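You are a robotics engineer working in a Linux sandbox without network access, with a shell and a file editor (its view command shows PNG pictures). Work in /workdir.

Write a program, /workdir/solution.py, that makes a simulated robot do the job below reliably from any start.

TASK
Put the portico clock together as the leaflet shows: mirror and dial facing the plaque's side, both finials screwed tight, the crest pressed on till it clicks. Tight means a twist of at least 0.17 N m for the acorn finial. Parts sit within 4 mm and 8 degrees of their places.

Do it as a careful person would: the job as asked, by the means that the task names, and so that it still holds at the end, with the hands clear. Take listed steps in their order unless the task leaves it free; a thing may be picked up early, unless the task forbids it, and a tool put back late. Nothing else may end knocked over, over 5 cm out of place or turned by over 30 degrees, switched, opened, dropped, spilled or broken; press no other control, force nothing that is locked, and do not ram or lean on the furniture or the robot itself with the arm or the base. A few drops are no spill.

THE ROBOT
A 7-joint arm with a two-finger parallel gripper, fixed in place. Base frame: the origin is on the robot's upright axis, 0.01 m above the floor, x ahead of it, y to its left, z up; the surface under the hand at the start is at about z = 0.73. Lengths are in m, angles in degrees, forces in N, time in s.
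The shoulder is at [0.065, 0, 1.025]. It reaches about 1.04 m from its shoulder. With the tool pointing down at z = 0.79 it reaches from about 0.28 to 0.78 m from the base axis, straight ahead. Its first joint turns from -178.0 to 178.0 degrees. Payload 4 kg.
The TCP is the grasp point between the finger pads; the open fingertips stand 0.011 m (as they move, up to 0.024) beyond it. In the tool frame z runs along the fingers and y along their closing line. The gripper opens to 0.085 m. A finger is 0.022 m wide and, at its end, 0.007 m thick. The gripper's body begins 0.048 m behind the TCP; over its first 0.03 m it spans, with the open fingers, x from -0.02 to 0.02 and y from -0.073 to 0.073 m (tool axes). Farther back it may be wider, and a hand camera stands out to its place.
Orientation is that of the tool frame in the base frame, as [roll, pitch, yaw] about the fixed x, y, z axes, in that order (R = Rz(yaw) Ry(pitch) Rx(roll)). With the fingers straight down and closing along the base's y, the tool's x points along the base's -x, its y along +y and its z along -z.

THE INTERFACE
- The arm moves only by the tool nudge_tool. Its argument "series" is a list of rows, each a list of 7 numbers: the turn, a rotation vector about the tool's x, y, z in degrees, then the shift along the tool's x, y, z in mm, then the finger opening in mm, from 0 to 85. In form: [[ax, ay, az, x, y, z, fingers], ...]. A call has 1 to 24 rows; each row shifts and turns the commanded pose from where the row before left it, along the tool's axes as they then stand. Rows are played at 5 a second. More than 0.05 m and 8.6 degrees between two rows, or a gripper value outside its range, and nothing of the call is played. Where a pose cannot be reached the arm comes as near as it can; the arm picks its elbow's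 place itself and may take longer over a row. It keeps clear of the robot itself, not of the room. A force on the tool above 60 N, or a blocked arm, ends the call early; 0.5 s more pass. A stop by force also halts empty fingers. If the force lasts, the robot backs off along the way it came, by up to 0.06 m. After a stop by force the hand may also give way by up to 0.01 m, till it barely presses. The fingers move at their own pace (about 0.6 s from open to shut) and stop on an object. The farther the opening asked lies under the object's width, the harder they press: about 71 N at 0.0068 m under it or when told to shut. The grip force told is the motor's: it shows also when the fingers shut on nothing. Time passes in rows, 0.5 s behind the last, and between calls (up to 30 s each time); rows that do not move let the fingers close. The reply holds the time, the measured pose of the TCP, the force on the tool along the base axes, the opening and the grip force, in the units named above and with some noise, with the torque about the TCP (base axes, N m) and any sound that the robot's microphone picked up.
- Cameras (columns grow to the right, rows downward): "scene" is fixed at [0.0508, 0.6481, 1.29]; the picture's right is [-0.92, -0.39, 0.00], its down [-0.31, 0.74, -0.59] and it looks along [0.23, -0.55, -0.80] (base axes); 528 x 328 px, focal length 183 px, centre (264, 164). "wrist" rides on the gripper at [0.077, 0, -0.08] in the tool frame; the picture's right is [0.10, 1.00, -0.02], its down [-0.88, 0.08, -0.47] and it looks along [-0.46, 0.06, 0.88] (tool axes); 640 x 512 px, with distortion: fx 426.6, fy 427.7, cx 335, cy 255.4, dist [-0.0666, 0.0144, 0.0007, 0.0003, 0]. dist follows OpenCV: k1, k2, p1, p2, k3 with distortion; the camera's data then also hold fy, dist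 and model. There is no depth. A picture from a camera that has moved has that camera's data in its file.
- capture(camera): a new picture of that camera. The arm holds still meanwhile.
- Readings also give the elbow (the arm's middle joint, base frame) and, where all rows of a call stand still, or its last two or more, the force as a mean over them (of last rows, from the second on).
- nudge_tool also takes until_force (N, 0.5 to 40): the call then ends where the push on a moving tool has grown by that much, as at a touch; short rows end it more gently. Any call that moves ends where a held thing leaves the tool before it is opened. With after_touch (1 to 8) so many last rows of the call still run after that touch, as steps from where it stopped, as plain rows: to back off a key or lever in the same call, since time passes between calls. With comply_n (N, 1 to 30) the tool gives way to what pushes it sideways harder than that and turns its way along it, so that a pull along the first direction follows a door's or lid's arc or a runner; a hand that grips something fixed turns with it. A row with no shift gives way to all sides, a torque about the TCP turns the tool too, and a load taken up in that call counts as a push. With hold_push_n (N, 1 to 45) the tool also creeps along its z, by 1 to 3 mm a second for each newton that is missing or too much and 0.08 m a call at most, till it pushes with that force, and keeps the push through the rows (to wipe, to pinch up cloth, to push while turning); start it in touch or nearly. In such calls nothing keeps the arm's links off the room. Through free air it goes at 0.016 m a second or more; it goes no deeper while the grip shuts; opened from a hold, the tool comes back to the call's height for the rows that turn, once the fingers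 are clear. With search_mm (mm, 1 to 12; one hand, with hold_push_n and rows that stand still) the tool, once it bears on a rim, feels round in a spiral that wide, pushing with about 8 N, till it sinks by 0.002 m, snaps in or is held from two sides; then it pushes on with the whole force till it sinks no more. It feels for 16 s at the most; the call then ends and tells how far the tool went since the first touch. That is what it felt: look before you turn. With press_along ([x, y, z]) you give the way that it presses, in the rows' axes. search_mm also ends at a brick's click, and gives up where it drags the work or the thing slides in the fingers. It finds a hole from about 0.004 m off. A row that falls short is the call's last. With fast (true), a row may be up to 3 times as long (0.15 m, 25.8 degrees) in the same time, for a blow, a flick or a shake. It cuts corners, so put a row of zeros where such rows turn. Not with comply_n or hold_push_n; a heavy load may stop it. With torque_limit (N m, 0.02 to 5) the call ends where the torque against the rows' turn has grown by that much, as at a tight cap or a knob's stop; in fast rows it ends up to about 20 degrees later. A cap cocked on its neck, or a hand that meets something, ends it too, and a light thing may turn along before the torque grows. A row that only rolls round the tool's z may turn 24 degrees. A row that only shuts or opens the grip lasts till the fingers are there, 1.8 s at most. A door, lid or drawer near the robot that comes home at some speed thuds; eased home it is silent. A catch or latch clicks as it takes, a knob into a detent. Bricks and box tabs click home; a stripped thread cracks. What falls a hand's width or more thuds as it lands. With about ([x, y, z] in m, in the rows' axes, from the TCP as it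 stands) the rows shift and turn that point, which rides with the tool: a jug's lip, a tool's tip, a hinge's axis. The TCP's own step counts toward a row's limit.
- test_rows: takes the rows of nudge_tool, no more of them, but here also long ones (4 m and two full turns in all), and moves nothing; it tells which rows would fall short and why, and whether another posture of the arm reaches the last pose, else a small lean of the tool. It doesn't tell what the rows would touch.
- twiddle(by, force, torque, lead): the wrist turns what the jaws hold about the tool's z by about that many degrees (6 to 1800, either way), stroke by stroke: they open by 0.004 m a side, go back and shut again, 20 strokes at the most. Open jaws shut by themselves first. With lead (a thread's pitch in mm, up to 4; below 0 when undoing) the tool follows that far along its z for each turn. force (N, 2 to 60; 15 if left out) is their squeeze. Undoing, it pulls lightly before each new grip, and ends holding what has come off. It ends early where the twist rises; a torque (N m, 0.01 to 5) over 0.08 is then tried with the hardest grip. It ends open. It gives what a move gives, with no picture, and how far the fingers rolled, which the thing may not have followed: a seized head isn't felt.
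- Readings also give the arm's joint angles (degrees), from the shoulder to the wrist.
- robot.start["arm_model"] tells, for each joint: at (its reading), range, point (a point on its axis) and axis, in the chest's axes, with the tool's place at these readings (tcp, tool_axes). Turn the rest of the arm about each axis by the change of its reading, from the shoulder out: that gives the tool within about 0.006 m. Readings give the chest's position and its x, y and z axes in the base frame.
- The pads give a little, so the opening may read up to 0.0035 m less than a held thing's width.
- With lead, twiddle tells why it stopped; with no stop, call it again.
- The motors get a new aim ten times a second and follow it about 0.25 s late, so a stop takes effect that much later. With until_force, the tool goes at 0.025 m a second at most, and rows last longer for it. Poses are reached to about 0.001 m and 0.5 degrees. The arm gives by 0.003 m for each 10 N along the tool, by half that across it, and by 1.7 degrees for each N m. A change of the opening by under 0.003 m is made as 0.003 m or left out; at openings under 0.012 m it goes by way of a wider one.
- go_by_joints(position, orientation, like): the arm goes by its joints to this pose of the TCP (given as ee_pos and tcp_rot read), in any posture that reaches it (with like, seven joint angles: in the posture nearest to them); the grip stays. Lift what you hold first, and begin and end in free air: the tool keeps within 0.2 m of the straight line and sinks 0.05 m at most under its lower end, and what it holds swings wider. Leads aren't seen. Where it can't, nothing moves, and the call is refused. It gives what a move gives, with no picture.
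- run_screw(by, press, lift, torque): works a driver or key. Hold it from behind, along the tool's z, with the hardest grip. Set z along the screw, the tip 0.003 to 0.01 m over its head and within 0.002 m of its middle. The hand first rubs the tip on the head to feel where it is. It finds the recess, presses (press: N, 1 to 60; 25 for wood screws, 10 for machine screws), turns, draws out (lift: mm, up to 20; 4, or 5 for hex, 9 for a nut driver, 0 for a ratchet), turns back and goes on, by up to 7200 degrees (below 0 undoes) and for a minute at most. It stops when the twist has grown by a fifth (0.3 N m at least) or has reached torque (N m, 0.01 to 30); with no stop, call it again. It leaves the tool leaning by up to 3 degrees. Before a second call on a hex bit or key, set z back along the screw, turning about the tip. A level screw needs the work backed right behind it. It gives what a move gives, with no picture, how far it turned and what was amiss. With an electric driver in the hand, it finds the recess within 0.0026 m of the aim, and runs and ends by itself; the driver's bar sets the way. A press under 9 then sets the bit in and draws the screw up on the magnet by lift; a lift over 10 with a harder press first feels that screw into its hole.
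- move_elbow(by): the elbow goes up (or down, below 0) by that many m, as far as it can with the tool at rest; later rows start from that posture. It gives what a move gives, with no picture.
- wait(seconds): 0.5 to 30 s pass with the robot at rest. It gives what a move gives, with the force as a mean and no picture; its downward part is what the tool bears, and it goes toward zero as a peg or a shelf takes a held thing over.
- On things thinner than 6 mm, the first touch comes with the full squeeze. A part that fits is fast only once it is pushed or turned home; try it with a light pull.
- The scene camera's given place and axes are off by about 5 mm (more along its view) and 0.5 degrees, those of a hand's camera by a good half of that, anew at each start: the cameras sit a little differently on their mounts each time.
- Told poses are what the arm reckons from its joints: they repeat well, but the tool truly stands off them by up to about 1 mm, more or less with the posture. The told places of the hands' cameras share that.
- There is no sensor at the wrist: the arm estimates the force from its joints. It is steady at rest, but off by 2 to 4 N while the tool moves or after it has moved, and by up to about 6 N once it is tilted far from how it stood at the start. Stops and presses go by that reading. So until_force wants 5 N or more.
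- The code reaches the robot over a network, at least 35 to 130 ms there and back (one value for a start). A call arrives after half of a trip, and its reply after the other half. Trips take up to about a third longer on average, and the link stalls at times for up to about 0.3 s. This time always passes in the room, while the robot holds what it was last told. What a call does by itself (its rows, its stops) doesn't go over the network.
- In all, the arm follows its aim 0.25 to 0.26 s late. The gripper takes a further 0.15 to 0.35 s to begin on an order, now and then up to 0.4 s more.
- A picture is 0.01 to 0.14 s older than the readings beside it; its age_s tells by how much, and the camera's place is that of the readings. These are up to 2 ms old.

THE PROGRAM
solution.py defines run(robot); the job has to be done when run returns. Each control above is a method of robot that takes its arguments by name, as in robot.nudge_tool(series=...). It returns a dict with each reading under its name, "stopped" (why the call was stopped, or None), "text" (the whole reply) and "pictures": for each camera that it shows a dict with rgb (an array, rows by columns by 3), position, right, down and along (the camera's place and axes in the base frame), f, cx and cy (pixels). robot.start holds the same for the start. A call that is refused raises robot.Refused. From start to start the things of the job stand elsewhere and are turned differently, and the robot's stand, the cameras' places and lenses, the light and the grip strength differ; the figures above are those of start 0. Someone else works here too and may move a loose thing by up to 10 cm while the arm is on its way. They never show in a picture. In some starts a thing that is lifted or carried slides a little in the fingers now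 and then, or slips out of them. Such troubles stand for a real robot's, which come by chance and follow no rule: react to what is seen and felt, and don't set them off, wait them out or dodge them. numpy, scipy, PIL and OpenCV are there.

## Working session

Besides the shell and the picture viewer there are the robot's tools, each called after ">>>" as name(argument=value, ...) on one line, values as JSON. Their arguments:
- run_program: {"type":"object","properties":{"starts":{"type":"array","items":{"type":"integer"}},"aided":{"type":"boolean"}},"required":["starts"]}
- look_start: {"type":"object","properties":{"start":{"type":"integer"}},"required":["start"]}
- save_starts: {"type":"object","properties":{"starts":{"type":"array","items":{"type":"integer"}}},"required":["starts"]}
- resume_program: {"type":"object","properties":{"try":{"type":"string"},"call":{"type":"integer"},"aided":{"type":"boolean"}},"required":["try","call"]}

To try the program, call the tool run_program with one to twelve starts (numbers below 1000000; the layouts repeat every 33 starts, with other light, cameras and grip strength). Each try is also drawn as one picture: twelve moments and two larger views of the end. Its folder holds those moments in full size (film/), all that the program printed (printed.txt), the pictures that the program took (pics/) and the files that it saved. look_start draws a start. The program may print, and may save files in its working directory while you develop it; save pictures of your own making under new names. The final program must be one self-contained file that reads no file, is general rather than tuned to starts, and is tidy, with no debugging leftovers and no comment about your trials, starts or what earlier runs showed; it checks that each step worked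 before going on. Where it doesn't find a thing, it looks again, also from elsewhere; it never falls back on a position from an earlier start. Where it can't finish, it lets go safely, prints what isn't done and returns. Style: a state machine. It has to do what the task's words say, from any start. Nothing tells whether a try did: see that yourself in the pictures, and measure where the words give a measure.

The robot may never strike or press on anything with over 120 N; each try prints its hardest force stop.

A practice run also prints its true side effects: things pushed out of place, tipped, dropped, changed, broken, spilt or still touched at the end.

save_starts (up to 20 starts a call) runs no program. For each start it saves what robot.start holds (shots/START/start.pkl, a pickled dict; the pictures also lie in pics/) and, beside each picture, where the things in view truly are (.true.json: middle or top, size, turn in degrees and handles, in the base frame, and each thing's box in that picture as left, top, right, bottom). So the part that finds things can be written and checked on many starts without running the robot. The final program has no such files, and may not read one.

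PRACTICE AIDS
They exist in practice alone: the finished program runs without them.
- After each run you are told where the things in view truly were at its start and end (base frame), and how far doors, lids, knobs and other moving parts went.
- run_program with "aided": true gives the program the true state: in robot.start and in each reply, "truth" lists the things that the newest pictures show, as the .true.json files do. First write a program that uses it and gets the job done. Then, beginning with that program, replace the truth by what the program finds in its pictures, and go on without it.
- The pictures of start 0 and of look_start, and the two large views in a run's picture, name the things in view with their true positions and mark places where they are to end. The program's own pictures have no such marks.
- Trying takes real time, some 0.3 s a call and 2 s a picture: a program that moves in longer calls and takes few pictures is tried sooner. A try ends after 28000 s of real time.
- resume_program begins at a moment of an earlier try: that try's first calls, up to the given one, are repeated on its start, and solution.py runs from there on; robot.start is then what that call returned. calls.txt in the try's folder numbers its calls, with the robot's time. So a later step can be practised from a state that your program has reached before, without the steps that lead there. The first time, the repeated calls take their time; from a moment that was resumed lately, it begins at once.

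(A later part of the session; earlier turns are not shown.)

```bash
cd /workdir && ls && wc -l dev/m*.py
```

```text
DROPS
L.sh
R.sh
S.sh
YAWS
Z.sh
build.sh
dev
exp.py
limit.txt
mem.log
pics
resume.txt
runs
shots
solution.py
start0
tools
view
23:10 applied: hand model, router margins, shunned visits, SCREW/TIGHTEN, resync. mem.log = memory monitor (nohup)
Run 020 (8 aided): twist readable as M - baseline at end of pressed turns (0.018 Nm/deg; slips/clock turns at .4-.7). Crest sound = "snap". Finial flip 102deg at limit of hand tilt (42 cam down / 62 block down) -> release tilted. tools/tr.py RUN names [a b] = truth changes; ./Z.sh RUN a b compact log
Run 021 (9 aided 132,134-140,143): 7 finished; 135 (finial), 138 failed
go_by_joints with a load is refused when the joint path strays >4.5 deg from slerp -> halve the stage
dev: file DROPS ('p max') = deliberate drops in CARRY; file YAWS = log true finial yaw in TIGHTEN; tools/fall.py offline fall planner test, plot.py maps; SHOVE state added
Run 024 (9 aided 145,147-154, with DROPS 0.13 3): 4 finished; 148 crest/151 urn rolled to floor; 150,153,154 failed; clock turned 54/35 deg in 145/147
    97 dev/m00_head.py
    68 dev/m10_kin.py
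    98 dev/m12_arm.py
   210 dev/m20_shapes.py
   172 dev/m22_parts.py
   137 dev/m30_camera.py
    75 dev/m32_colour.py
    91 dev/m34_fit.py
   243 dev/m36_find.py
   197 dev/m50_route.py
   214 dev/m52_grasp.py
   276 dev/m60_scene.py
    43 dev/m62_hand.py
   247 dev/m64_errands.py
   368 dev/m70_machine.py
  2536 total
```

```bash
cd /workdir && cat dev/m70*.py
```

```text
# ------------------------------------------------------------------------------------------------
# The state machine
# ------------------------------------------------------------------------------------------------
SQUEEZE = 12 * MM
THREAD_LEAD = 1.25
SEATING_TORQUE = 0.07
STEADYING_PUSH = 20  # keeps the clock from turning along with a finial
TIGHT, TIGHTENING = 0.22, 0.3  # N m: the least twist to accept, and the twist to go for
PRESS_FORCES = (25, 35, 45)
MAX_SURVEYS, MAX_RUNS = 5, 6
MAX_ROUNDS, MAX_TROUBLES = 30, 12  # for one step of the leaflet


class State(enum.Enum):
    SURVEY = enum.auto()
    CHOOSE = enum.auto()
    PICK = enum.auto()
    SLIDE = enum.auto()
    SHOVE = enum.auto()
    FIND_CLOCK = enum.auto()
    LIFT = enum.auto()
    CARRY = enum.auto()
    SET_DOWN = enum.auto()
    INSERT = enum.auto()
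    SCREW = enum.auto()
    TIGHTEN = enum.auto()
    PRESS = enum.auto()
    RELEASE = enum.auto()
    CHECK = enum.auto()
    RECOVER = enum.auto()
    LET_GO = enum.auto()
    FINISH = enum.auto()
    DONE = enum.auto()


FASTENINGS = {"finial": State.SCREW, "crest": State.PRESS}


class Assembly:
    """Each state has a method of its name, which returns the next state or raises Trouble."""

    def __init__(self, robot):
        self.todo = [step for group in LEAFLET for step in group]
        self.arm = Arm(robot)
        self.scene = Scene(self.arm, [step.kind for step in self.todo])
        self.errands = Errands(self.scene)
        self.transfer = None  # the one under way
        self.seat = None  # its target, relative to the clock
        self.bottomed = self.engaged = self.fastened = False  # what was felt at that seat
        self.located = []  # the parts seen from close by since the hand last touched anything
        self.surveys = self.rounds = self.troubles = self.retries = self.runs = 0

    def advance(self, state):
        try:
            return getattr(self, state.name.lower())()
        except Trouble as trouble:
            print(f"{state.name}: {trouble}")
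            log("TROUBLE", state.name, trouble)  #DEV
            self.troubles += 1
            if isinstance(trouble, Obstruction) and state in (State.PICK, State.SHOVE, State.CARRY):
                self.errands.planner.shunned.append((self.transfer.place if self.scene.load else self.transfer.pick).pose)
            return State.RECOVER if self.troubles <= MAX_TROUBLES else State.FINISH

    @property
    def step(self):
        return self.transfer.step

    def goal(self, height):
        """The tool's pose that has the held part at a height over its target."""
        target = self.scene.clock.pose @ self.seat if self.step else self.transfer.target
        return shifted(target @ inv(self.scene.load.held.pose), height * UP)

    @property
    def height(self):
        return (self.arm.pose - self.goal(0))[2, 3]

    @property
    def aside(self):
        return norm(((self.arm.pose - self.goal(0)) @ self.scene.load.held.pose)[:2, 3])

    def steer(self, height, step, force):
        """Go to a height over the target, unless a touch comes first."""
        return self.arm.follow([self.arm.corrected(self.goal(height))], step=step, until_force=force)

    def sink(self, height, step, force):
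        """Go straight down to a height over the target, unless a touch comes first."""
        return self.height < height or self.arm.follow(
            [shifted(self.arm.aim, (height - self.height) * UP)], step=step, until_force=force)

    def withdraw(self, visit):
        self.arm.set_fingers(visit.opening)
        self.arm.follow([shifted(self.arm.aim, (visit.standoff - visit.pose)[:3, 3])], step=15 * MM)

    def survey(self):
        self.surveys += 1
        self.located = []
        if self.surveys > MAX_SURVEYS:
            return State.FINISH
        self.scene.survey(shift=(self.surveys - 1) * 0.4 % 1)
        log("missing", self.scene.missing, "holders", len(self.scene.things) - len(self.scene.parts))  #DEV
        return State.CHOOSE

    def choose(self):
        """Plan the next transfer; plan it again after a close look at the part that it takes."""
        scene = self.scene
        self.rounds += 1
        if not self.todo or self.rounds > MAX_ROUNDS:
            return State.FINISH
        steps = [step for step in self.todo if step.kind == self.todo[0].kind]
        self.transfer = self.errands.next_transfer(steps)
        tr = self.transfer  #DEV
        log("PLAN", steps[0].kind, tr and (tr.thing.kind, bool(self.step), round(tr.thing.tilt), round(tr.grasp.width / MM), np.round([tr.cost, angle_between(tr.pick.pose[:3, 2], -UP), angle_between(tr.place.pose[:3, 2], -UP), tr.pick.cost, tr.place.cost], 1).tolist()))  #DEV
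        if self.transfer and self.transfer.thing in (scene.clock, *self.located):
            return State.PICK
        wanted = [self.transfer.thing] if self.transfer else [
            part for part in scene.parts if part.kind == steps[0].kind and part not in self.located]
        if not wanted:
            self.transfer = self.errands.shove(steps[0].kind)
            return State.SHOVE if self.transfer else State.SURVEY
        self.located.append(scene.locate(wanted[0]))
        compare(self.located[-1])  #DEV
        return State.CHOOSE

    def pick(self):
        scene, arm, transfer = self.scene, self.arm, self.transfer
        visit, grasp, others = transfer.pick, transfer.grasp, scene.others(transfer.thing)
        self.located, self.retries, self.runs = [], 0, 0
        self.bottomed = self.engaged = self.fastened = False
        self.seat = inv(scene.clock.pose) @ transfer.target
        arm.opening = visit.opening
        scene.travel(visit.standoff, visit.posture)
        thing, support = refit(transfer.thing, scene.snap(), others, 2 * MM, 0.05)
        log("standoff", ((thing.middle - transfer.thing.middle) / MM).round(1), round(support, 2))  #DEV
        if support < 0.3 or norm(thing.middle - transfer.thing.middle) > 3 * MM:
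            raise Trouble(f"the {thing.kind} isn't where it was seen")
        goal = thing.pose @ grasp.pose
        if arm.follow([blend(goal, visit.standoff, 0.15)], step=5 * MM, until_force=10):
            if not arm.follow([arm.corrected(goal)], step=2 * MM, until_force=8):
                arm.follow([goal], step=2 * MM, until_force=8)
        if gap(arm.pose, goal)[0] > 3 * MM:
            self.withdraw(visit)
            raise Obstruction(f"the fingers met something on their way to the {thing.kind}")
        arm.set_fingers(grasp.width - SQUEEZE)
        load = Load(thing, grasp, scene.snap(), others)
        log("grip", round(grasp.width / MM, 1), round(arm.width / MM, 1), arm.reply["grasp_force"], show(inv(goal) @ arm.pose), round(load.support, 2))  #DEV
        compare(load.held.moved(arm.pose))  #DEV
        if not arm.holding or abs(arm.width - grasp.width + MM) > 3.5 * MM or load.support < 0.3:
            self.withdraw(visit)
            raise Trouble(f"the fingers didn't close on the {thing.kind} as planned")
        if transfer.thing is scene.clock:
            return State.SLIDE
        scene.remove(transfer.thing)
        scene.load = load
        if self.step and self.step.kind in FASTENINGS and self.aside < 3 * MM and self.height > -5 * MM:
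            return FASTENINGS[self.step.kind]
        return State.LIFT

    def slide(self):
        arm, scene, start = self.arm, self.scene, self.arm.pose
        scene.clock_lost = True
        try:
            arm.move([self.transfer.target @ inv(scene.clock.pose) @ arm.aim], step=5 * MM, until_force=25)
        finally:
            moved = arm.pose @ inv(start) @ scene.clock.pose
            scene.clock = scene.clock.at(pose(rot(UP, bearing(moved[:3, 0])), (*moved[:2, 3], scene.table)))
            self.withdraw(self.transfer.place)
        return State.FIND_CLOCK

    def shove(self):
        arm, scene, transfer = self.arm, self.scene, self.transfer
        self.located, arm.opening = [], transfer.pick.opening
        scene.travel(transfer.pick.standoff, transfer.pick.posture)
        pushed = arm.follow([transfer.pick.pose, transfer.place.pose], step=4 * MM, until_force=10)
        self.withdraw(transfer.pick)
        scene.clock_lost = transfer.thing is scene.clock
        if not pushed:
            raise Obstruction(f"the fingers met something while they pushed the {transfer.thing.kind}")
        if scene.clock_lost:
            scene.clock = scene.clock.at(transfer.target)
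            return State.FIND_CLOCK
        scene.remove(transfer.thing)
        scene.things.insert(0, transfer.thing.at(transfer.target))
        return State.CHOOSE

    def find_clock(self):
        self.scene.find_clock(self.scene.look(self.scene.clock, 3, WIDE_LOOK))
        compare(self.scene.clock)  #DEV
        return State.CARRY if self.scene.load else State.CHOOSE

    def lift(self):
        """Raise the part till it is off any rod and out of any socket."""
        obstacles, part = self.scene.obstacles(), self.scene.load.held.moved(self.arm.pose)
        rise = next((rise for rise in np.arange(0 if self.retries else LIFT, 0.17, 10 * MM)
                     if obstacles.load_room(part.cloud + (rise - 5 * MM) * UP) > 3 * MM), LIFT)
        self.arm.move([shifted(self.arm.aim, rise * UP)], step=5 * MM, until_force=20)
        return State.FIND_CLOCK if self.step and self.retries == 2 else State.CARRY

    def carry(self):
        """Bring the part over its target, and see there how it sits in the fingers and where the clock is."""
        scene, hover = self.scene, self.goal(self.transfer.depth + HOVER)
        scene.travel(hover, scene.router.continued(hover, self.transfer.place.posture))
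        view = scene.snap()
        compare(scene.load.held.moved(self.arm.pose))  #DEV
        if not self.arm.holding:
            raise Trouble("the part is no longer in the fingers")
        if not self.step:
            return State.SET_DOWN
        if scene.load.support < 0.25:
            raise Trouble("the part has moved in the fingers")
        if not scene.track_clock([view]) and self.retries < 2:
            raise Trouble("the clock isn't where it stood")
        compare(scene.clock)  #DEV
        distance, angle = gap(self.goal(0), self.transfer.place.pose)
        if distance > 4 * MM or angle > 3:
            self.transfer = self.errands.adjusted(self.transfer, self.goal(0), inv(scene.load.held.pose))
        return State.INSERT

    def set_down(self):
        if self.steer(5 * MM, 2 * MM, 8):
            self.sink(-6 * MM, MM, 5)
        elif self.height > 10 * MM:
            self.arm.push_down(8, search_mm=4)
        log("seated at", round(self.height / MM, 1))  #DEV
        return State.RELEASE

    def insert(self):
        """Lower the part onto its rod or into its socket, feeling for the hole where it meets a rim."""
        kind, depth = self.step.kind, self.transfer.depth
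        entered = all(self.steer(depth + height * MM, step * MM, force)
                      for height, step, force in ((8, 2, 8), (4, 2, 8), (-6, 1, 6)))
        log("entered" if entered else "BLOCKED at", round((self.height - depth) / MM, 1), "aside", round(self.aside / MM, 1))  #DEV
        if kind == "finial" and not entered and self.height < depth + 3 * MM:
            return State.SCREW
        if self.height > depth - 3 * MM:
            self.arm.push_down(8, search_mm=4)
            log("found at", show(inv(self.goal(depth)) @ self.arm.pose))  #DEV
        if kind == "finial" or self.aside > 7.5 * MM or self.height > depth + 3 * MM:
            raise Trouble(f"the {kind} didn't find its rod or socket")
        free = self.sink(4 * MM, 5 * MM if depth > 30 * MM else 2 * MM, 10) and self.sink(-6 * MM, MM, 6)
        for feeling in ({}, {"search_mm": 2}):
            if self.height > 2.5 * MM and kind not in FASTENINGS:
                log("STUCK at", round(self.height / MM, 1))  #DEV
                self.arm.push_down(12, rows=8, **feeling)
        log("seated at", round(self.height / MM, 1))  #DEV
        if free or self.height > depth - 3 * MM:
            raise Trouble(f"the {kind} didn't come to its seat")
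        return FASTENINGS.get(kind, State.RELEASE)

    def screw(self):
        """Run the finial down its thread till it meets the bridge."""
        self.engaged = True
        while self.height > -4 * MM and self.runs < MAX_RUNS:
            self.runs += 1
            seated = self.arm.run_down(SEATING_TORQUE, THREAD_LEAD)
            log("screwed to", round(self.height / MM, 1), seated)  #DEV
            if seated:
                return State.TIGHTEN
        return State.RELEASE

    def tighten(self):
        """Turn the seated finial on by small steps till the wrist feels the twist."""
        arm, twists = self.arm, []
        back = 65 * (arm.joints[6] < arm.kinematics.low[6] + 60)
        arm.move([arm.aim @ pose(rot(UP, turn)) for turn in (-back - 8, -back)])
        idle = [arm.moment]
        arm.set_fingers(self.transfer.grasp.width - SQUEEZE)
        idle.append(arm.moment)
        arm.push_down(STEADYING_PUSH, rows=4)
        idle.append(arm.moment)
        yaws(self)  #DEV
        while len(twists) < 4 or (len(twists) < 10 and np.mean(twists[-3:]) < TIGHTENING):
            arm.move([arm.aim @ pose(rot(UP, turn)) for turn in (1.5, 3, 4.5)], hold_push_n=STEADYING_PUSH)
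            twists.append(arm.moment - np.mean(idle))
            yaws(self)  #DEV
        self.fastened = np.mean(twists[-3:]) >= TIGHTENING or np.mean(twists[-6:]) >= TIGHT
        log("twists", np.round(idle, 2), np.round(twists, 2), self.fastened)  #DEV
        arm.push_down(2, rows=4)
        return State.RELEASE if self.fastened else State.SCREW

    def press(self):
        arm, self.engaged = self.arm, True
        for force in PRESS_FORCES:
            if not arm.clicked:
                arm.push_down(force, rows=15)
                log("pressed to", round(self.height / MM, 1), arm.clicked)  #DEV
        if not arm.clicked:
            self.sink(self.height - 4 * MM, MM / 2, 10)
        self.fastened = arm.clicked
        arm.push_down(2, rows=12)
        log("eased to", round(self.height / MM, 1), arm.clicked)  #DEV
        return State.RELEASE

    def release(self):
        scene = self.scene
        self.bottomed = abs(self.height) < 2.5 * MM and self.aside < 3 * MM
        scene.things.insert(0, scene.load.held.moved(self.goal(0)))
        scene.load = None
        self.withdraw(self.transfer.place)
        return State.CHECK if self.step else State.CHOOSE

    def check(self):
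        """Count the step as done only if the part is seen in its seat."""
        scene, kind = self.scene, self.step.kind
        part = scene.things[0]
        if not (self.bottomed and scene.glimpse(part, self.seat)):
            part = scene.inspect(part, self.seat)
            self.located.append(part)
            if part is None or not sits(part, scene.clock.pose @ self.seat):
                raise Trouble(f"the {kind} doesn't sit in its place")
        if kind in FASTENINGS and not self.fastened:
            self.located.append(part)
            raise Trouble(f"the {kind} isn't fast yet")
        compare(part.at(scene.clock.pose @ self.seat))  #DEV
        scene.things.remove(part)
        scene.clock = scene.clock.with_part(kind, self.seat)
        self.todo.remove(self.step)
        self.rounds = self.troubles = 0
        return State.CHOOSE

    def recover(self):
        """Go on after a trouble: try again, then put the part back, and at last let go of it."""
        scene, arm = self.scene, self.arm
        if not scene.load:
            scene.back_away()
            if scene.clock is None or self.troubles % 5 == 0:
                return State.SURVEY
            return State.FIND_CLOCK if scene.clock_lost else State.CHOOSE
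        arm.set_fingers(arm.opening)
        self.retries += 1
        if self.engaged or (not arm.holding and self.step and self.aside < 6 * MM):
            return State.RELEASE
        if not arm.holding or self.retries > 6:
            return State.LET_GO
        if self.retries == 4:
            self.transfer = self.transfer.undone()
        return State.LIFT

    def let_go(self):
        """Leave the part where it is or has fallen, and look for it."""
        scene = self.scene
        part = scene.load.held.moved(self.arm.pose)
        self.empty_hand()
        scene.missing.append(part.kind)
        scene.after_fall(part)
        return State.CHOOSE

    def empty_hand(self):
        arm = self.arm
        if arm.holding:
            arm.follow([shifted(arm.aim, (self.scene.table - arm.aim[2, 3]) * UP)], step=4 * MM, until_force=7)
            arm.set_fingers(arm.width + 10 * MM)
        self.scene.load = None
        self.scene.back_away()

    def finish(self):
        with contextlib.suppress(Trouble):
            self.empty_hand()
        if self.todo:
            print("Not done:", ", ".join(step.kind for step in self.todo))
        else:
            print("The clock is put together.")
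        return State.DONE


def run(robot):
    assembly, state = Assembly(robot), State.SURVEY
    while state is not State.DONE:
        state = assembly.advance(state)
```

```bash
cd /workdir && cat dev/m12*.py dev/m60*.py dev/m62*.py
```

```text
class Trouble(Exception):
    """A step went otherwise than planned."""


class Refusal(Trouble):
    """The robot didn't take an order, and nothing moved."""


class Obstruction(Trouble):
    """Something is in the hand's way."""


class Arm:
    """Moves in base coordinates, and the latest readings."""

    def __init__(self, robot):
        self.robot = robot
        self.kinematics = Kinematics(robot.start)
        self.opening = WIDE
        self.clicked = False  # whether a click was heard since the fingers were last set
        self.note(robot.start)
        self.aim = self.pose

    def note(self, reply):
        self.reply = reply
        self.pose = pose(Rotation.from_euler("xyz", reply["tcp_rot"], degrees=True).as_matrix(),
                         reply["ee_pos"])
        self.joints = np.array(reply["joint angles"])
        self.width = reply["grip_width"]
        self.stop = reply.get("stopped") or ""
        self.moment = reply["moment"][2]
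        self.clicked |= "click" in reply["text"] or "snap" in reply["text"]

    @property
    def holding(self):
        return self.width > self.opening + 2.5 * MM

    def call(self, control, aim=None, **arguments):
        """Use a control that leaves the arm aiming at `aim`, or else at where it stands; tell whether it ran through."""
        try:
            self.note(getattr(self.robot, control)(**arguments))
        except self.robot.Refused as refusal:
            raise Refusal(f"{control} was refused: {refusal}") from refusal
        cut_short = self.stop or "out of reach" in self.reply["text"]
        self.aim = self.pose if aim is None or cut_short or gap(aim, self.pose)[0] > 3 * MM else aim
        if "left the tool" in self.stop:
            raise Trouble("the part slipped out of the fingers")
        return not cut_short

    def follow(self, path, step=45 * MM, rest=0, **options):
        """Move through the poses in straight lines; tell whether nothing stopped the arm."""
        poses = [self.aim]
        for goal in path:
            origin = poses[-1]
            distance, angle = gap(origin, goal)
            count = int(max(distance / step, angle / 8.4)) + 1
            poses += [blend(origin, goal, (i + 1) / count) for i in range(count)]
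        poses += poses[-1:] * rest
        while len(poses) > 1:
            steps = [inv(A) @ B for A, B in itertools.pairwise(poses[:25])]
            rows = [np.r_[rotvec(D[:3, :3]), D[:3, 3] / MM, self.opening / MM].round(4).tolist()
                    for D in steps]
            poses = poses[len(rows):]
            if not self.call("nudge_tool", poses[0], series=rows, **options):
                return False
        return True

    def move(self, path, **options):
        if not self.follow(path, **options):
            raise Obstruction(f"the arm stopped: {self.stop or 'out of reach'}")

    def push_down(self, force, rows=2, **options):
        """Creep downward till the tool bears on something with this force."""
        self.call("nudge_tool", series=[[0] * 6 + [self.opening / MM]] * rows, hold_push_n=force,
                  press_along=(-self.pose[2, :3]).tolist(), **options)

    def corrected(self, goal):
        """The aim that brings the measured pose, which lags a little, to the goal."""
        return goal @ inv(self.pose) @ self.aim

    def swing(self, T, joints):
        angles = Rotation.from_matrix(T[:3, :3]).as_euler("xyz", degrees=True)
        self.call("go_by_joints", T, position=T[:3, 3].tolist(), orientation=angles.tolist(),
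                  like=joints.tolist())
        if self.stop:
            raise Obstruction(f"the arm stopped: {self.stop}")

    def set_fingers(self, opening):
        self.opening, self.clicked = float(np.clip(opening, 0, WIDE)), False
        self.follow([], rest=2)

    def run_down(self, torque, lead):
        """Screw on what is between the fingers by a few turns; tell whether its twist rose to the torque."""
        ran_free = self.call("twiddle", by=900, torque=torque, lead=lead)
        self.opening = self.width
        return not ran_free


# ------------------------------------------------------------------------------------------------
# What the robot believes to be on the table
# ------------------------------------------------------------------------------------------------
TABLE_ABOUT = 0.74
SURVEY_HEIGHT = 0.35
CLOSE_LOOK, WIDE_LOOK = 0.19, 0.36
# The shares of their edges that pictures have to bear out.
CLOCK_SUPPORT, PART_SUPPORT = 0.36, 0.4
# Arcs about the shoulder: radius, first and last bearing, and the tool's outward lean and roll.
SURVEY_ARCS = ((0.46, 80, -8, 0, -90), (0.58, 8, 100, 5, 90), (0.76, 95, 0, 32, 150))


def around(point, radius):
    return point + radius * np.array([heading(angle) for angle in range(0, 360, 30)])


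def hand_axes(direction, lean, roll, toward=0):
    """The tool pointing down, leaned `toward` degrees aside of the outward direction, and rolled."""
    return rot(heading(direction + toward - 90), lean) @ rot(UP, direction) @ rot(EY, 180) @ rot(UP, roll)


def sits(part, place):
    """Whether a part is in its place, with something to spare."""
    off = inv(place) @ part.pose
    turn = 0 if part.kind in ROUND else bearing(off[:3, 0])
    turn = (turn + 45) % 90 - 45 if part.kind == "capital" else turn
    return norm(off[:3, 3]) < 3 * MM and math.hypot(angle_between(off[:3, 2], UP), turn) < 6.5


class Scene:
    def __init__(self, arm, kinds):
        self.arm, self.kinematics, self.router = arm, arm.kinematics, Router(arm)
        self.camera = Camera(arm.robot.start["pictures"]["wrist"], arm.pose)
        self.table = TABLE_ABOUT
        self.palette = self.surroundings = self.clock = self.load = None
        self.things, self.missing, self.clock_lost = [], list(kinds), False

    @property
    def everything(self):
        return [self.clock] + self.things

    @property
    def parts(self):
        return [thing for thing in self.things if thing.kind not in HOLDERS]

    def others(self, *left_out):
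        return [thing for thing in self.everything if thing not in left_out]

    def obstacles(self, *left_out):
        if self.clock is None:
            return Obstacles(9 * UP[None], self.table + 0.2)
        clouds = [thing.cloud for thing in self.others(*left_out)]
        return Obstacles(np.concatenate([self.surroundings.clutter(self.everything), *clouds]), self.table)

    def remove(self, thing):
        """Forget a loose part. The table is bare where it stood, but the bridge may have hidden its rest."""
        self.things.remove(thing)
        if thing.kind != "bridge":
            self.surroundings.bare |= self.surroundings.under(self.surroundings.on_table([thing])) & self.surroundings.extent

    @property
    def burden(self):
        return self.load.held.cloud if self.load else None

    def travel(self, goal, posture=None):
        legs = self.router.plan(goal, self.obstacles(), self.burden, posture)
        if legs is None:
            raise Obstruction("no clear way leads there")
        self.router.drive(legs, laden=bool(self.load))

    def back_away(self):
        """Take the empty hand a little way back or up, whichever has more room."""
        arm, obstacles = self.arm, self.obstacles()
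        inward = -heading(bearing(arm.aim[:3, 3] - self.kinematics.shoulder))
        ways = [self.router.line(arm.aim, shifted(arm.aim, 50 * MM * away), arm.joints, slack=6)
                for away in (UP, -arm.aim[:3, 2], unit(UP + inward))]
        way = max(filter(None, ways), key=lambda way: sum(self.router.room(s, obstacles, None) for s in way), default=None)
        if way and arm.aim[2, 3] < self.table + 0.4:
            arm.follow([way[-1][0]], step=5 * MM, until_force=15)

    def snap(self):
        view = View(self.arm.robot.capture(camera="wrist")["pictures"]["wrist"], self.camera, self.arm.width)
        if self.load:
            self.load.follow_slip(view, self.everything)
            view.held = [self.load.held.moved(view.tool)]
        return view

    def look(self, thing, count, distance):
        """Take pictures of a thing from different sides."""
        obstacles, views = self.obstacles(), []
        spot = apply(self.camera.mount, distance * unit([0, -0.17, 1]))
        direction = bearing(thing.middle - self.kinematics.shoulder)
        options = []
        for (lean, toward), roll in itertools.product(
                [(0, 0), *itertools.product((20, 40), (0, 50, -50, 100, -100)), (60, 0)], range(-150, 151, 30)):
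            R = hand_axes(direction, lean, roll, toward)
            T = pose(R, thing.middle - R @ spot)
            eye, corners = apply(T, self.camera.mount[:3, 3]), thing.placed(thing.shape.hull)
            for q in [q for q in self.kinematics.postures(T) if abs(q[4]) < 80 and q[5] > 15]:
                hidden = np.mean(np.any([np.zeros(len(corners), bool)] + [
                    other.hides(corners, eye) for other in self.others(thing)], axis=0))
                face_on = abs(unit(eye - thing.middle) @ thing.pose[:3, 1]) * (thing.kind in ("mirror", "drum"))
                options.append((self.kinematics.strain(q) + 4 * hidden - 4 * face_on, T, q, eye))

        def cost(option):
            base, _, q, eye = option
            repeats = sum(max(0, 55 - angle_between(eye - thing.middle, view.eye - thing.middle)) for view in views)
            return base + repeats / 12 + abs(q - self.arm.joints).max() / 120

        while len(views) < count and options:
            options.sort(key=cost)
            _, T, q, _ = options.pop(0)
            roomy = self.router.room((T, q), obstacles, self.burden) > GOOD_MARGIN
            legs = roomy and self.router.plan(T, obstacles, self.burden, q)
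            if legs:
                self.router.drive(legs, laden=bool(self.load))
                views.append(self.snap())
        return views

    def find(self, kinds, views, known, region, hints=()):
        low, high = region.min(0) - 0.05, region.max(0) + 0.05
        top = max([self.table + 0.2] + [hint.cloud[:, 2].max() + 0.025 for hint in hints])
        volume = Volume(self.palette, views, (*low[:2], self.table - 0.025), np.r_[high[:2], top], known)
        scale = self.clock.scale if self.clock else 1.0
        return Finder(self.palette, views, hints).find(kinds, scale, volume, self.table, region, known)

    def overview(self, shift):
        """Pictures of the whole table; `shift` (0 to 1) moves the standpoints."""
        views = []
        for radius, first, last, lean, roll in SURVEY_ARCS:
            for direction in np.linspace(first, last, 6) + 18 * (shift - round(shift)):
                place = self.kinematics.shoulder * [1, 1, 0] + (radius - 0.04 * shift) * heading(direction)
                self.travel(pose(hand_axes(direction, lean, roll), place + (TABLE_ABOUT + SURVEY_HEIGHT) * UP))
                views.append(self.snap())
        return views

    def measure_plinth(self, views):
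        """Find the plinth; close views of it settle the camera's mount, the table's height and the scale."""
        self.camera.calibrate(views)
        self.palette = Palette(views)
        self.surroundings = Surroundings(self.palette, views, self.table)
        found = self.find(["plinth"], views, [], self.surroundings.top)
        if not found:
            raise Trouble("the plinth isn't to be seen")
        self.clock = found[0]
        self.surroundings.carve(views, found)
        close = self.look(self.clock, 5, 0.3)
        self.camera.calibrate(views + close)
        self.clock, _ = fit(self.clock, close + best_views(self.clock, views, [], 4), [],
                            [5 * MM] * 3 + [0, 0, 0.05, 0.02])
        self.table = self.clock.pose[2, 3]
        return close

    def survey(self, shift):
        """Look over the whole table for the clock and the loose parts, and map what is in the way."""
        views = self.overview(shift)
        if self.clock is None:
            views += self.measure_plinth(views)
        else:
            self.find_clock(views)
        self.surroundings = Surroundings(self.palette, views, self.table)
        hints, self.missing, self.things = self.things, self.missing + [part.kind for part in self.parts], []
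        self.discover(views, self.surroundings.top, hints, HOLDERS)
        if self.missing:  # parts beside others stand out once those are known
            self.discover(views, self.surroundings.top, hints)
        self.surroundings.carve(views, self.everything)

    def discover(self, views, region, hints, holders=()):
        """Add the missing parts that the pictures show in a region, and return them."""
        found = self.find([*self.missing, *holders], views, self.everything, region, hints)
        self.things[:0] = found
        for thing in found:
            if thing.kind in self.missing:
                self.missing.remove(thing.kind)
        return found

    def track_clock(self, views, guesses=()):
        """Follow the clock's small shifts; tell whether the pictures bear it out, or show too little to tell."""
        others = self.things
        if sum(len(outline.points) for outline in outlines(self.clock, views, others, 3)) < 100:
            log("clock hidden")  #DEV
            return True
        clock, support = max((fit(guess, best_views(guess, views, others, 5) or views, others,
                                  [2 * MM, 2 * MM, 0, 0, 0, 0.03, 0], 12) for guess in (self.clock, *guesses)),
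                             key=lambda fitted: fitted[1])
        log("clock", np.round(support, 2), show(inv(self.clock.pose) @ clock.pose))  #DEV
        if support > CLOCK_SUPPORT:
            self.clock = clock
        return support > CLOCK_SUPPORT

    def find_clock(self, views):
        """Find the clock, also if it has been shifted or turned a good deal."""
        guesses = [varied(self.clock, [0, 0, 0, 0, 0, turn, 0]) for turn in (-0.2, -0.1, 0.1, 0.2)]
        for found in self.find(["plinth"], views, [], around(self.clock.middle, 0.25), [self.clock]) if views else ():
            turn = bearing(found.pose[:3, 0]) + 180 * (gap(found.pose, self.clock.pose)[1] > 90)
            guesses.append(self.clock.at(pose(rot(UP, turn), (*found.pose[:2, 3], self.table))))
        self.clock_lost = not self.track_clock(views, guesses)
        if self.clock_lost:
            raise Trouble("the clock isn't to be seen where it stood")

    def shows(self, thing, view, others):
        """Whether a picture has the thing's colours in its place, or shows too little of that place to tell."""
        points = thing.placed(thing.shape.hull)
        seen = in_sight(points, view, others) & (norm(points - view.eye) < 0.45)
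        seen[seen] = ~view.finger_mask[tuple(view.project(points[seen]).round().astype(int).T[::-1])]
        return seen.mean() < 0.8 or self.palette.likeness(thing, [view], others)[0] > 0.12

    def renew(self, thing, distances):
        """Look for a loose part near its old place, from each of the distances till it is found.

        Returns what was found and the last pictures."""
        hints = [thing, varied(thing, [0, 0, 0, 0, 0, math.pi, 0])]
        views = self.look(thing, 2, distances[0])
        self.remove(thing)
        self.missing.append(thing.kind)
        found = self.discover(views, around(thing.middle, distances[0] * 0.7), hints) if views else []
        for distance in distances[1:]:
            if not any(new.kind == thing.kind for new in found):
                views = self.look(thing, 3, distance)
                found += self.discover(views, around(thing.middle, distance * 0.7), hints) if views else []
        return found, views

    def locate(self, thing):
        """Look at a loose part, and for any neighbour that is gone; return it if it lay about as expected."""
        found, views = self.renew(thing, (CLOSE_LOOK + thing.radius, WIDE_LOOK))
        self.review(views, found)
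        return next((new for new in found if new.kind == thing.kind and norm(new.middle - thing.middle) < 0.04), None)

    def review(self, views, certain):
        """Look for the parts that the pictures should show and don't."""
        if views:
            self.surroundings.see(views)
        for part in self.parts:
            best = best_views(part, views, self.others(part), 2)
            if part not in certain and best and not any(self.shows(part, view, self.others(part)) for view in best):
                log("GONE", part.kind)  #DEV
                self.renew(part, (WIDE_LOOK,))

    def after_fall(self, part):
        """Look for a missing part around where it came down, and for what it may have hit."""
        part = part.rested(part.up, self.table)
        views = self.look(part, 3, WIDE_LOOK)
        if views:
            self.track_clock(views)
            self.review(views, self.discover(views, around(part.middle, 0.7 * WIDE_LOOK), [part]))

    def glimpse(self, part, seat):
        """Whether a picture from where the hand stands shows a part in its seat on the clock."""
        view = self.snap()
        if not self.track_clock([view]):
            return False
        place = self.clock.pose @ seat
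        seen, support = fit(part.at(place), [view], self.others(part), [MM, MM, 0, 0, 0, 0.1, 0], 12)
        log("glimpse", show(inv(place) @ seen.pose), round(support, 2))  #DEV
        return support > PART_SUPPORT and sits(seen, place)

    def inspect(self, part, seat):
        """Look from several sides at a part that should be in its seat; return it if it is in or over it."""
        views = self.look(part, 3, CLOSE_LOOK + part.radius)
        if not self.track_clock(views):
            self.find_clock(self.look(self.clock, 3, WIDE_LOOK))
        place = self.clock.pose @ seat
        guesses = [part.at(place @ pose(rot(UP, turn), rise * MM * UP))
                   for rise in (0, 5, 10, 15) for turn in ((0, 30, 60) if part.kind == "capital" else (0,))]
        seen, support = max((fit(guess, views, self.others(part), [3 * MM] * 3 + [0.1] * 3 + [0]) for guess in guesses),
                            key=lambda fitted: fitted[1])
        log("inspect", show(inv(place) @ seen.pose), round(support, 2))  #DEV
        self.things.remove(part)
        if support > PART_SUPPORT:
            self.things.insert(0, seen)
            return seen
        self.missing.append(part.kind)
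        self.after_fall(part)
        return None


# ------------------------------------------------------------------------------------------------
# The part in the hand
# ------------------------------------------------------------------------------------------------
class Load:
    """A gripped part. `held` is how it sits in the tool's frame, `seen` how it appears to the camera there."""

    def __init__(self, thing, grasp, view, others):
        closing = view.tool[:3, 1]
        squaring = np.cross(thing.pose[:3, :3] @ grasp.pose[:3, 1], closing)
        thing = varied(thing, [0, 0, 0, *squaring, 0])
        thing = thing.at(shifted(thing.pose, -(inv(view.tool) @ thing.pose @ grasp.pose)[1, 3] * closing))
        fitted, _ = refit(thing, view, others, MM)
        log("load planar", ((fitted.middle - thing.middle) @ view.tool[:3, :3] / MM).round(1), round(_, 2))  #DEV
        self.edge_on = grasp.width < 10 * MM  # the camera then can't tell a shift from a swing
        seen, self.support = self.sighted(fitted, view, others)
        thing, seen = (thing, thing) if self.edge_on else (fitted, seen)
        self.held, self.seen = thing.moved(inv(view.tool)), seen.moved(inv(view.tool))

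    @staticmethod
    def sighted(guess, view, others):
        return fit(guess, [view], others, [2 * MM, 0.5 * MM, 2 * MM, 0, 0.1, 0, 0], 8, view.tool[:3, :3])

    def follow_slip(self, view, others):
        """Take up how the part has sunk or swung in the fingers since it was gripped."""
        before = self.seen.moved(view.tool)
        now, support = before, 0
        for drop in np.arange(0, 13, 3) * MM:
            sunk, better = fit(before.moved(pose(None, -drop * UP)), [view], others, [0, 0, 3 * MM, 0, 0, 0, 0])
            if better > support + 0.04:
                now, support = sunk, better
        swings = [varied(now, [0, 0, 0, 0, turn, 0, 0], view.tool[:3, :3]) for turn in (0, -0.15, 0.15)]
        swung, better = max((self.sighted(guess, view, others) for guess in swings), key=lambda fitted: fitted[1])
        log("slip", round((now.middle - before.middle)[2] / MM, 1), round(support, 2), "|", show(pose(swung.pose[:3, :3] @ before.pose[:3, :3].T, swung.middle - before.middle)), round(better, 2), "was", round(self.support, 2))  #DEV
        if self.edge_on:
            now, support = now if support > 0.8 * self.support else before, max(support, better)
        elif better > support + 0.08:
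            now, support = swung, better
        self.support = support
        if norm(now.cloud - before.cloud).max() > MM:
            slip = inv(view.tool) @ now.pose @ inv(self.seen.pose)
            self.held, self.seen = self.held.moved(slip), self.seen.moved(slip)
```

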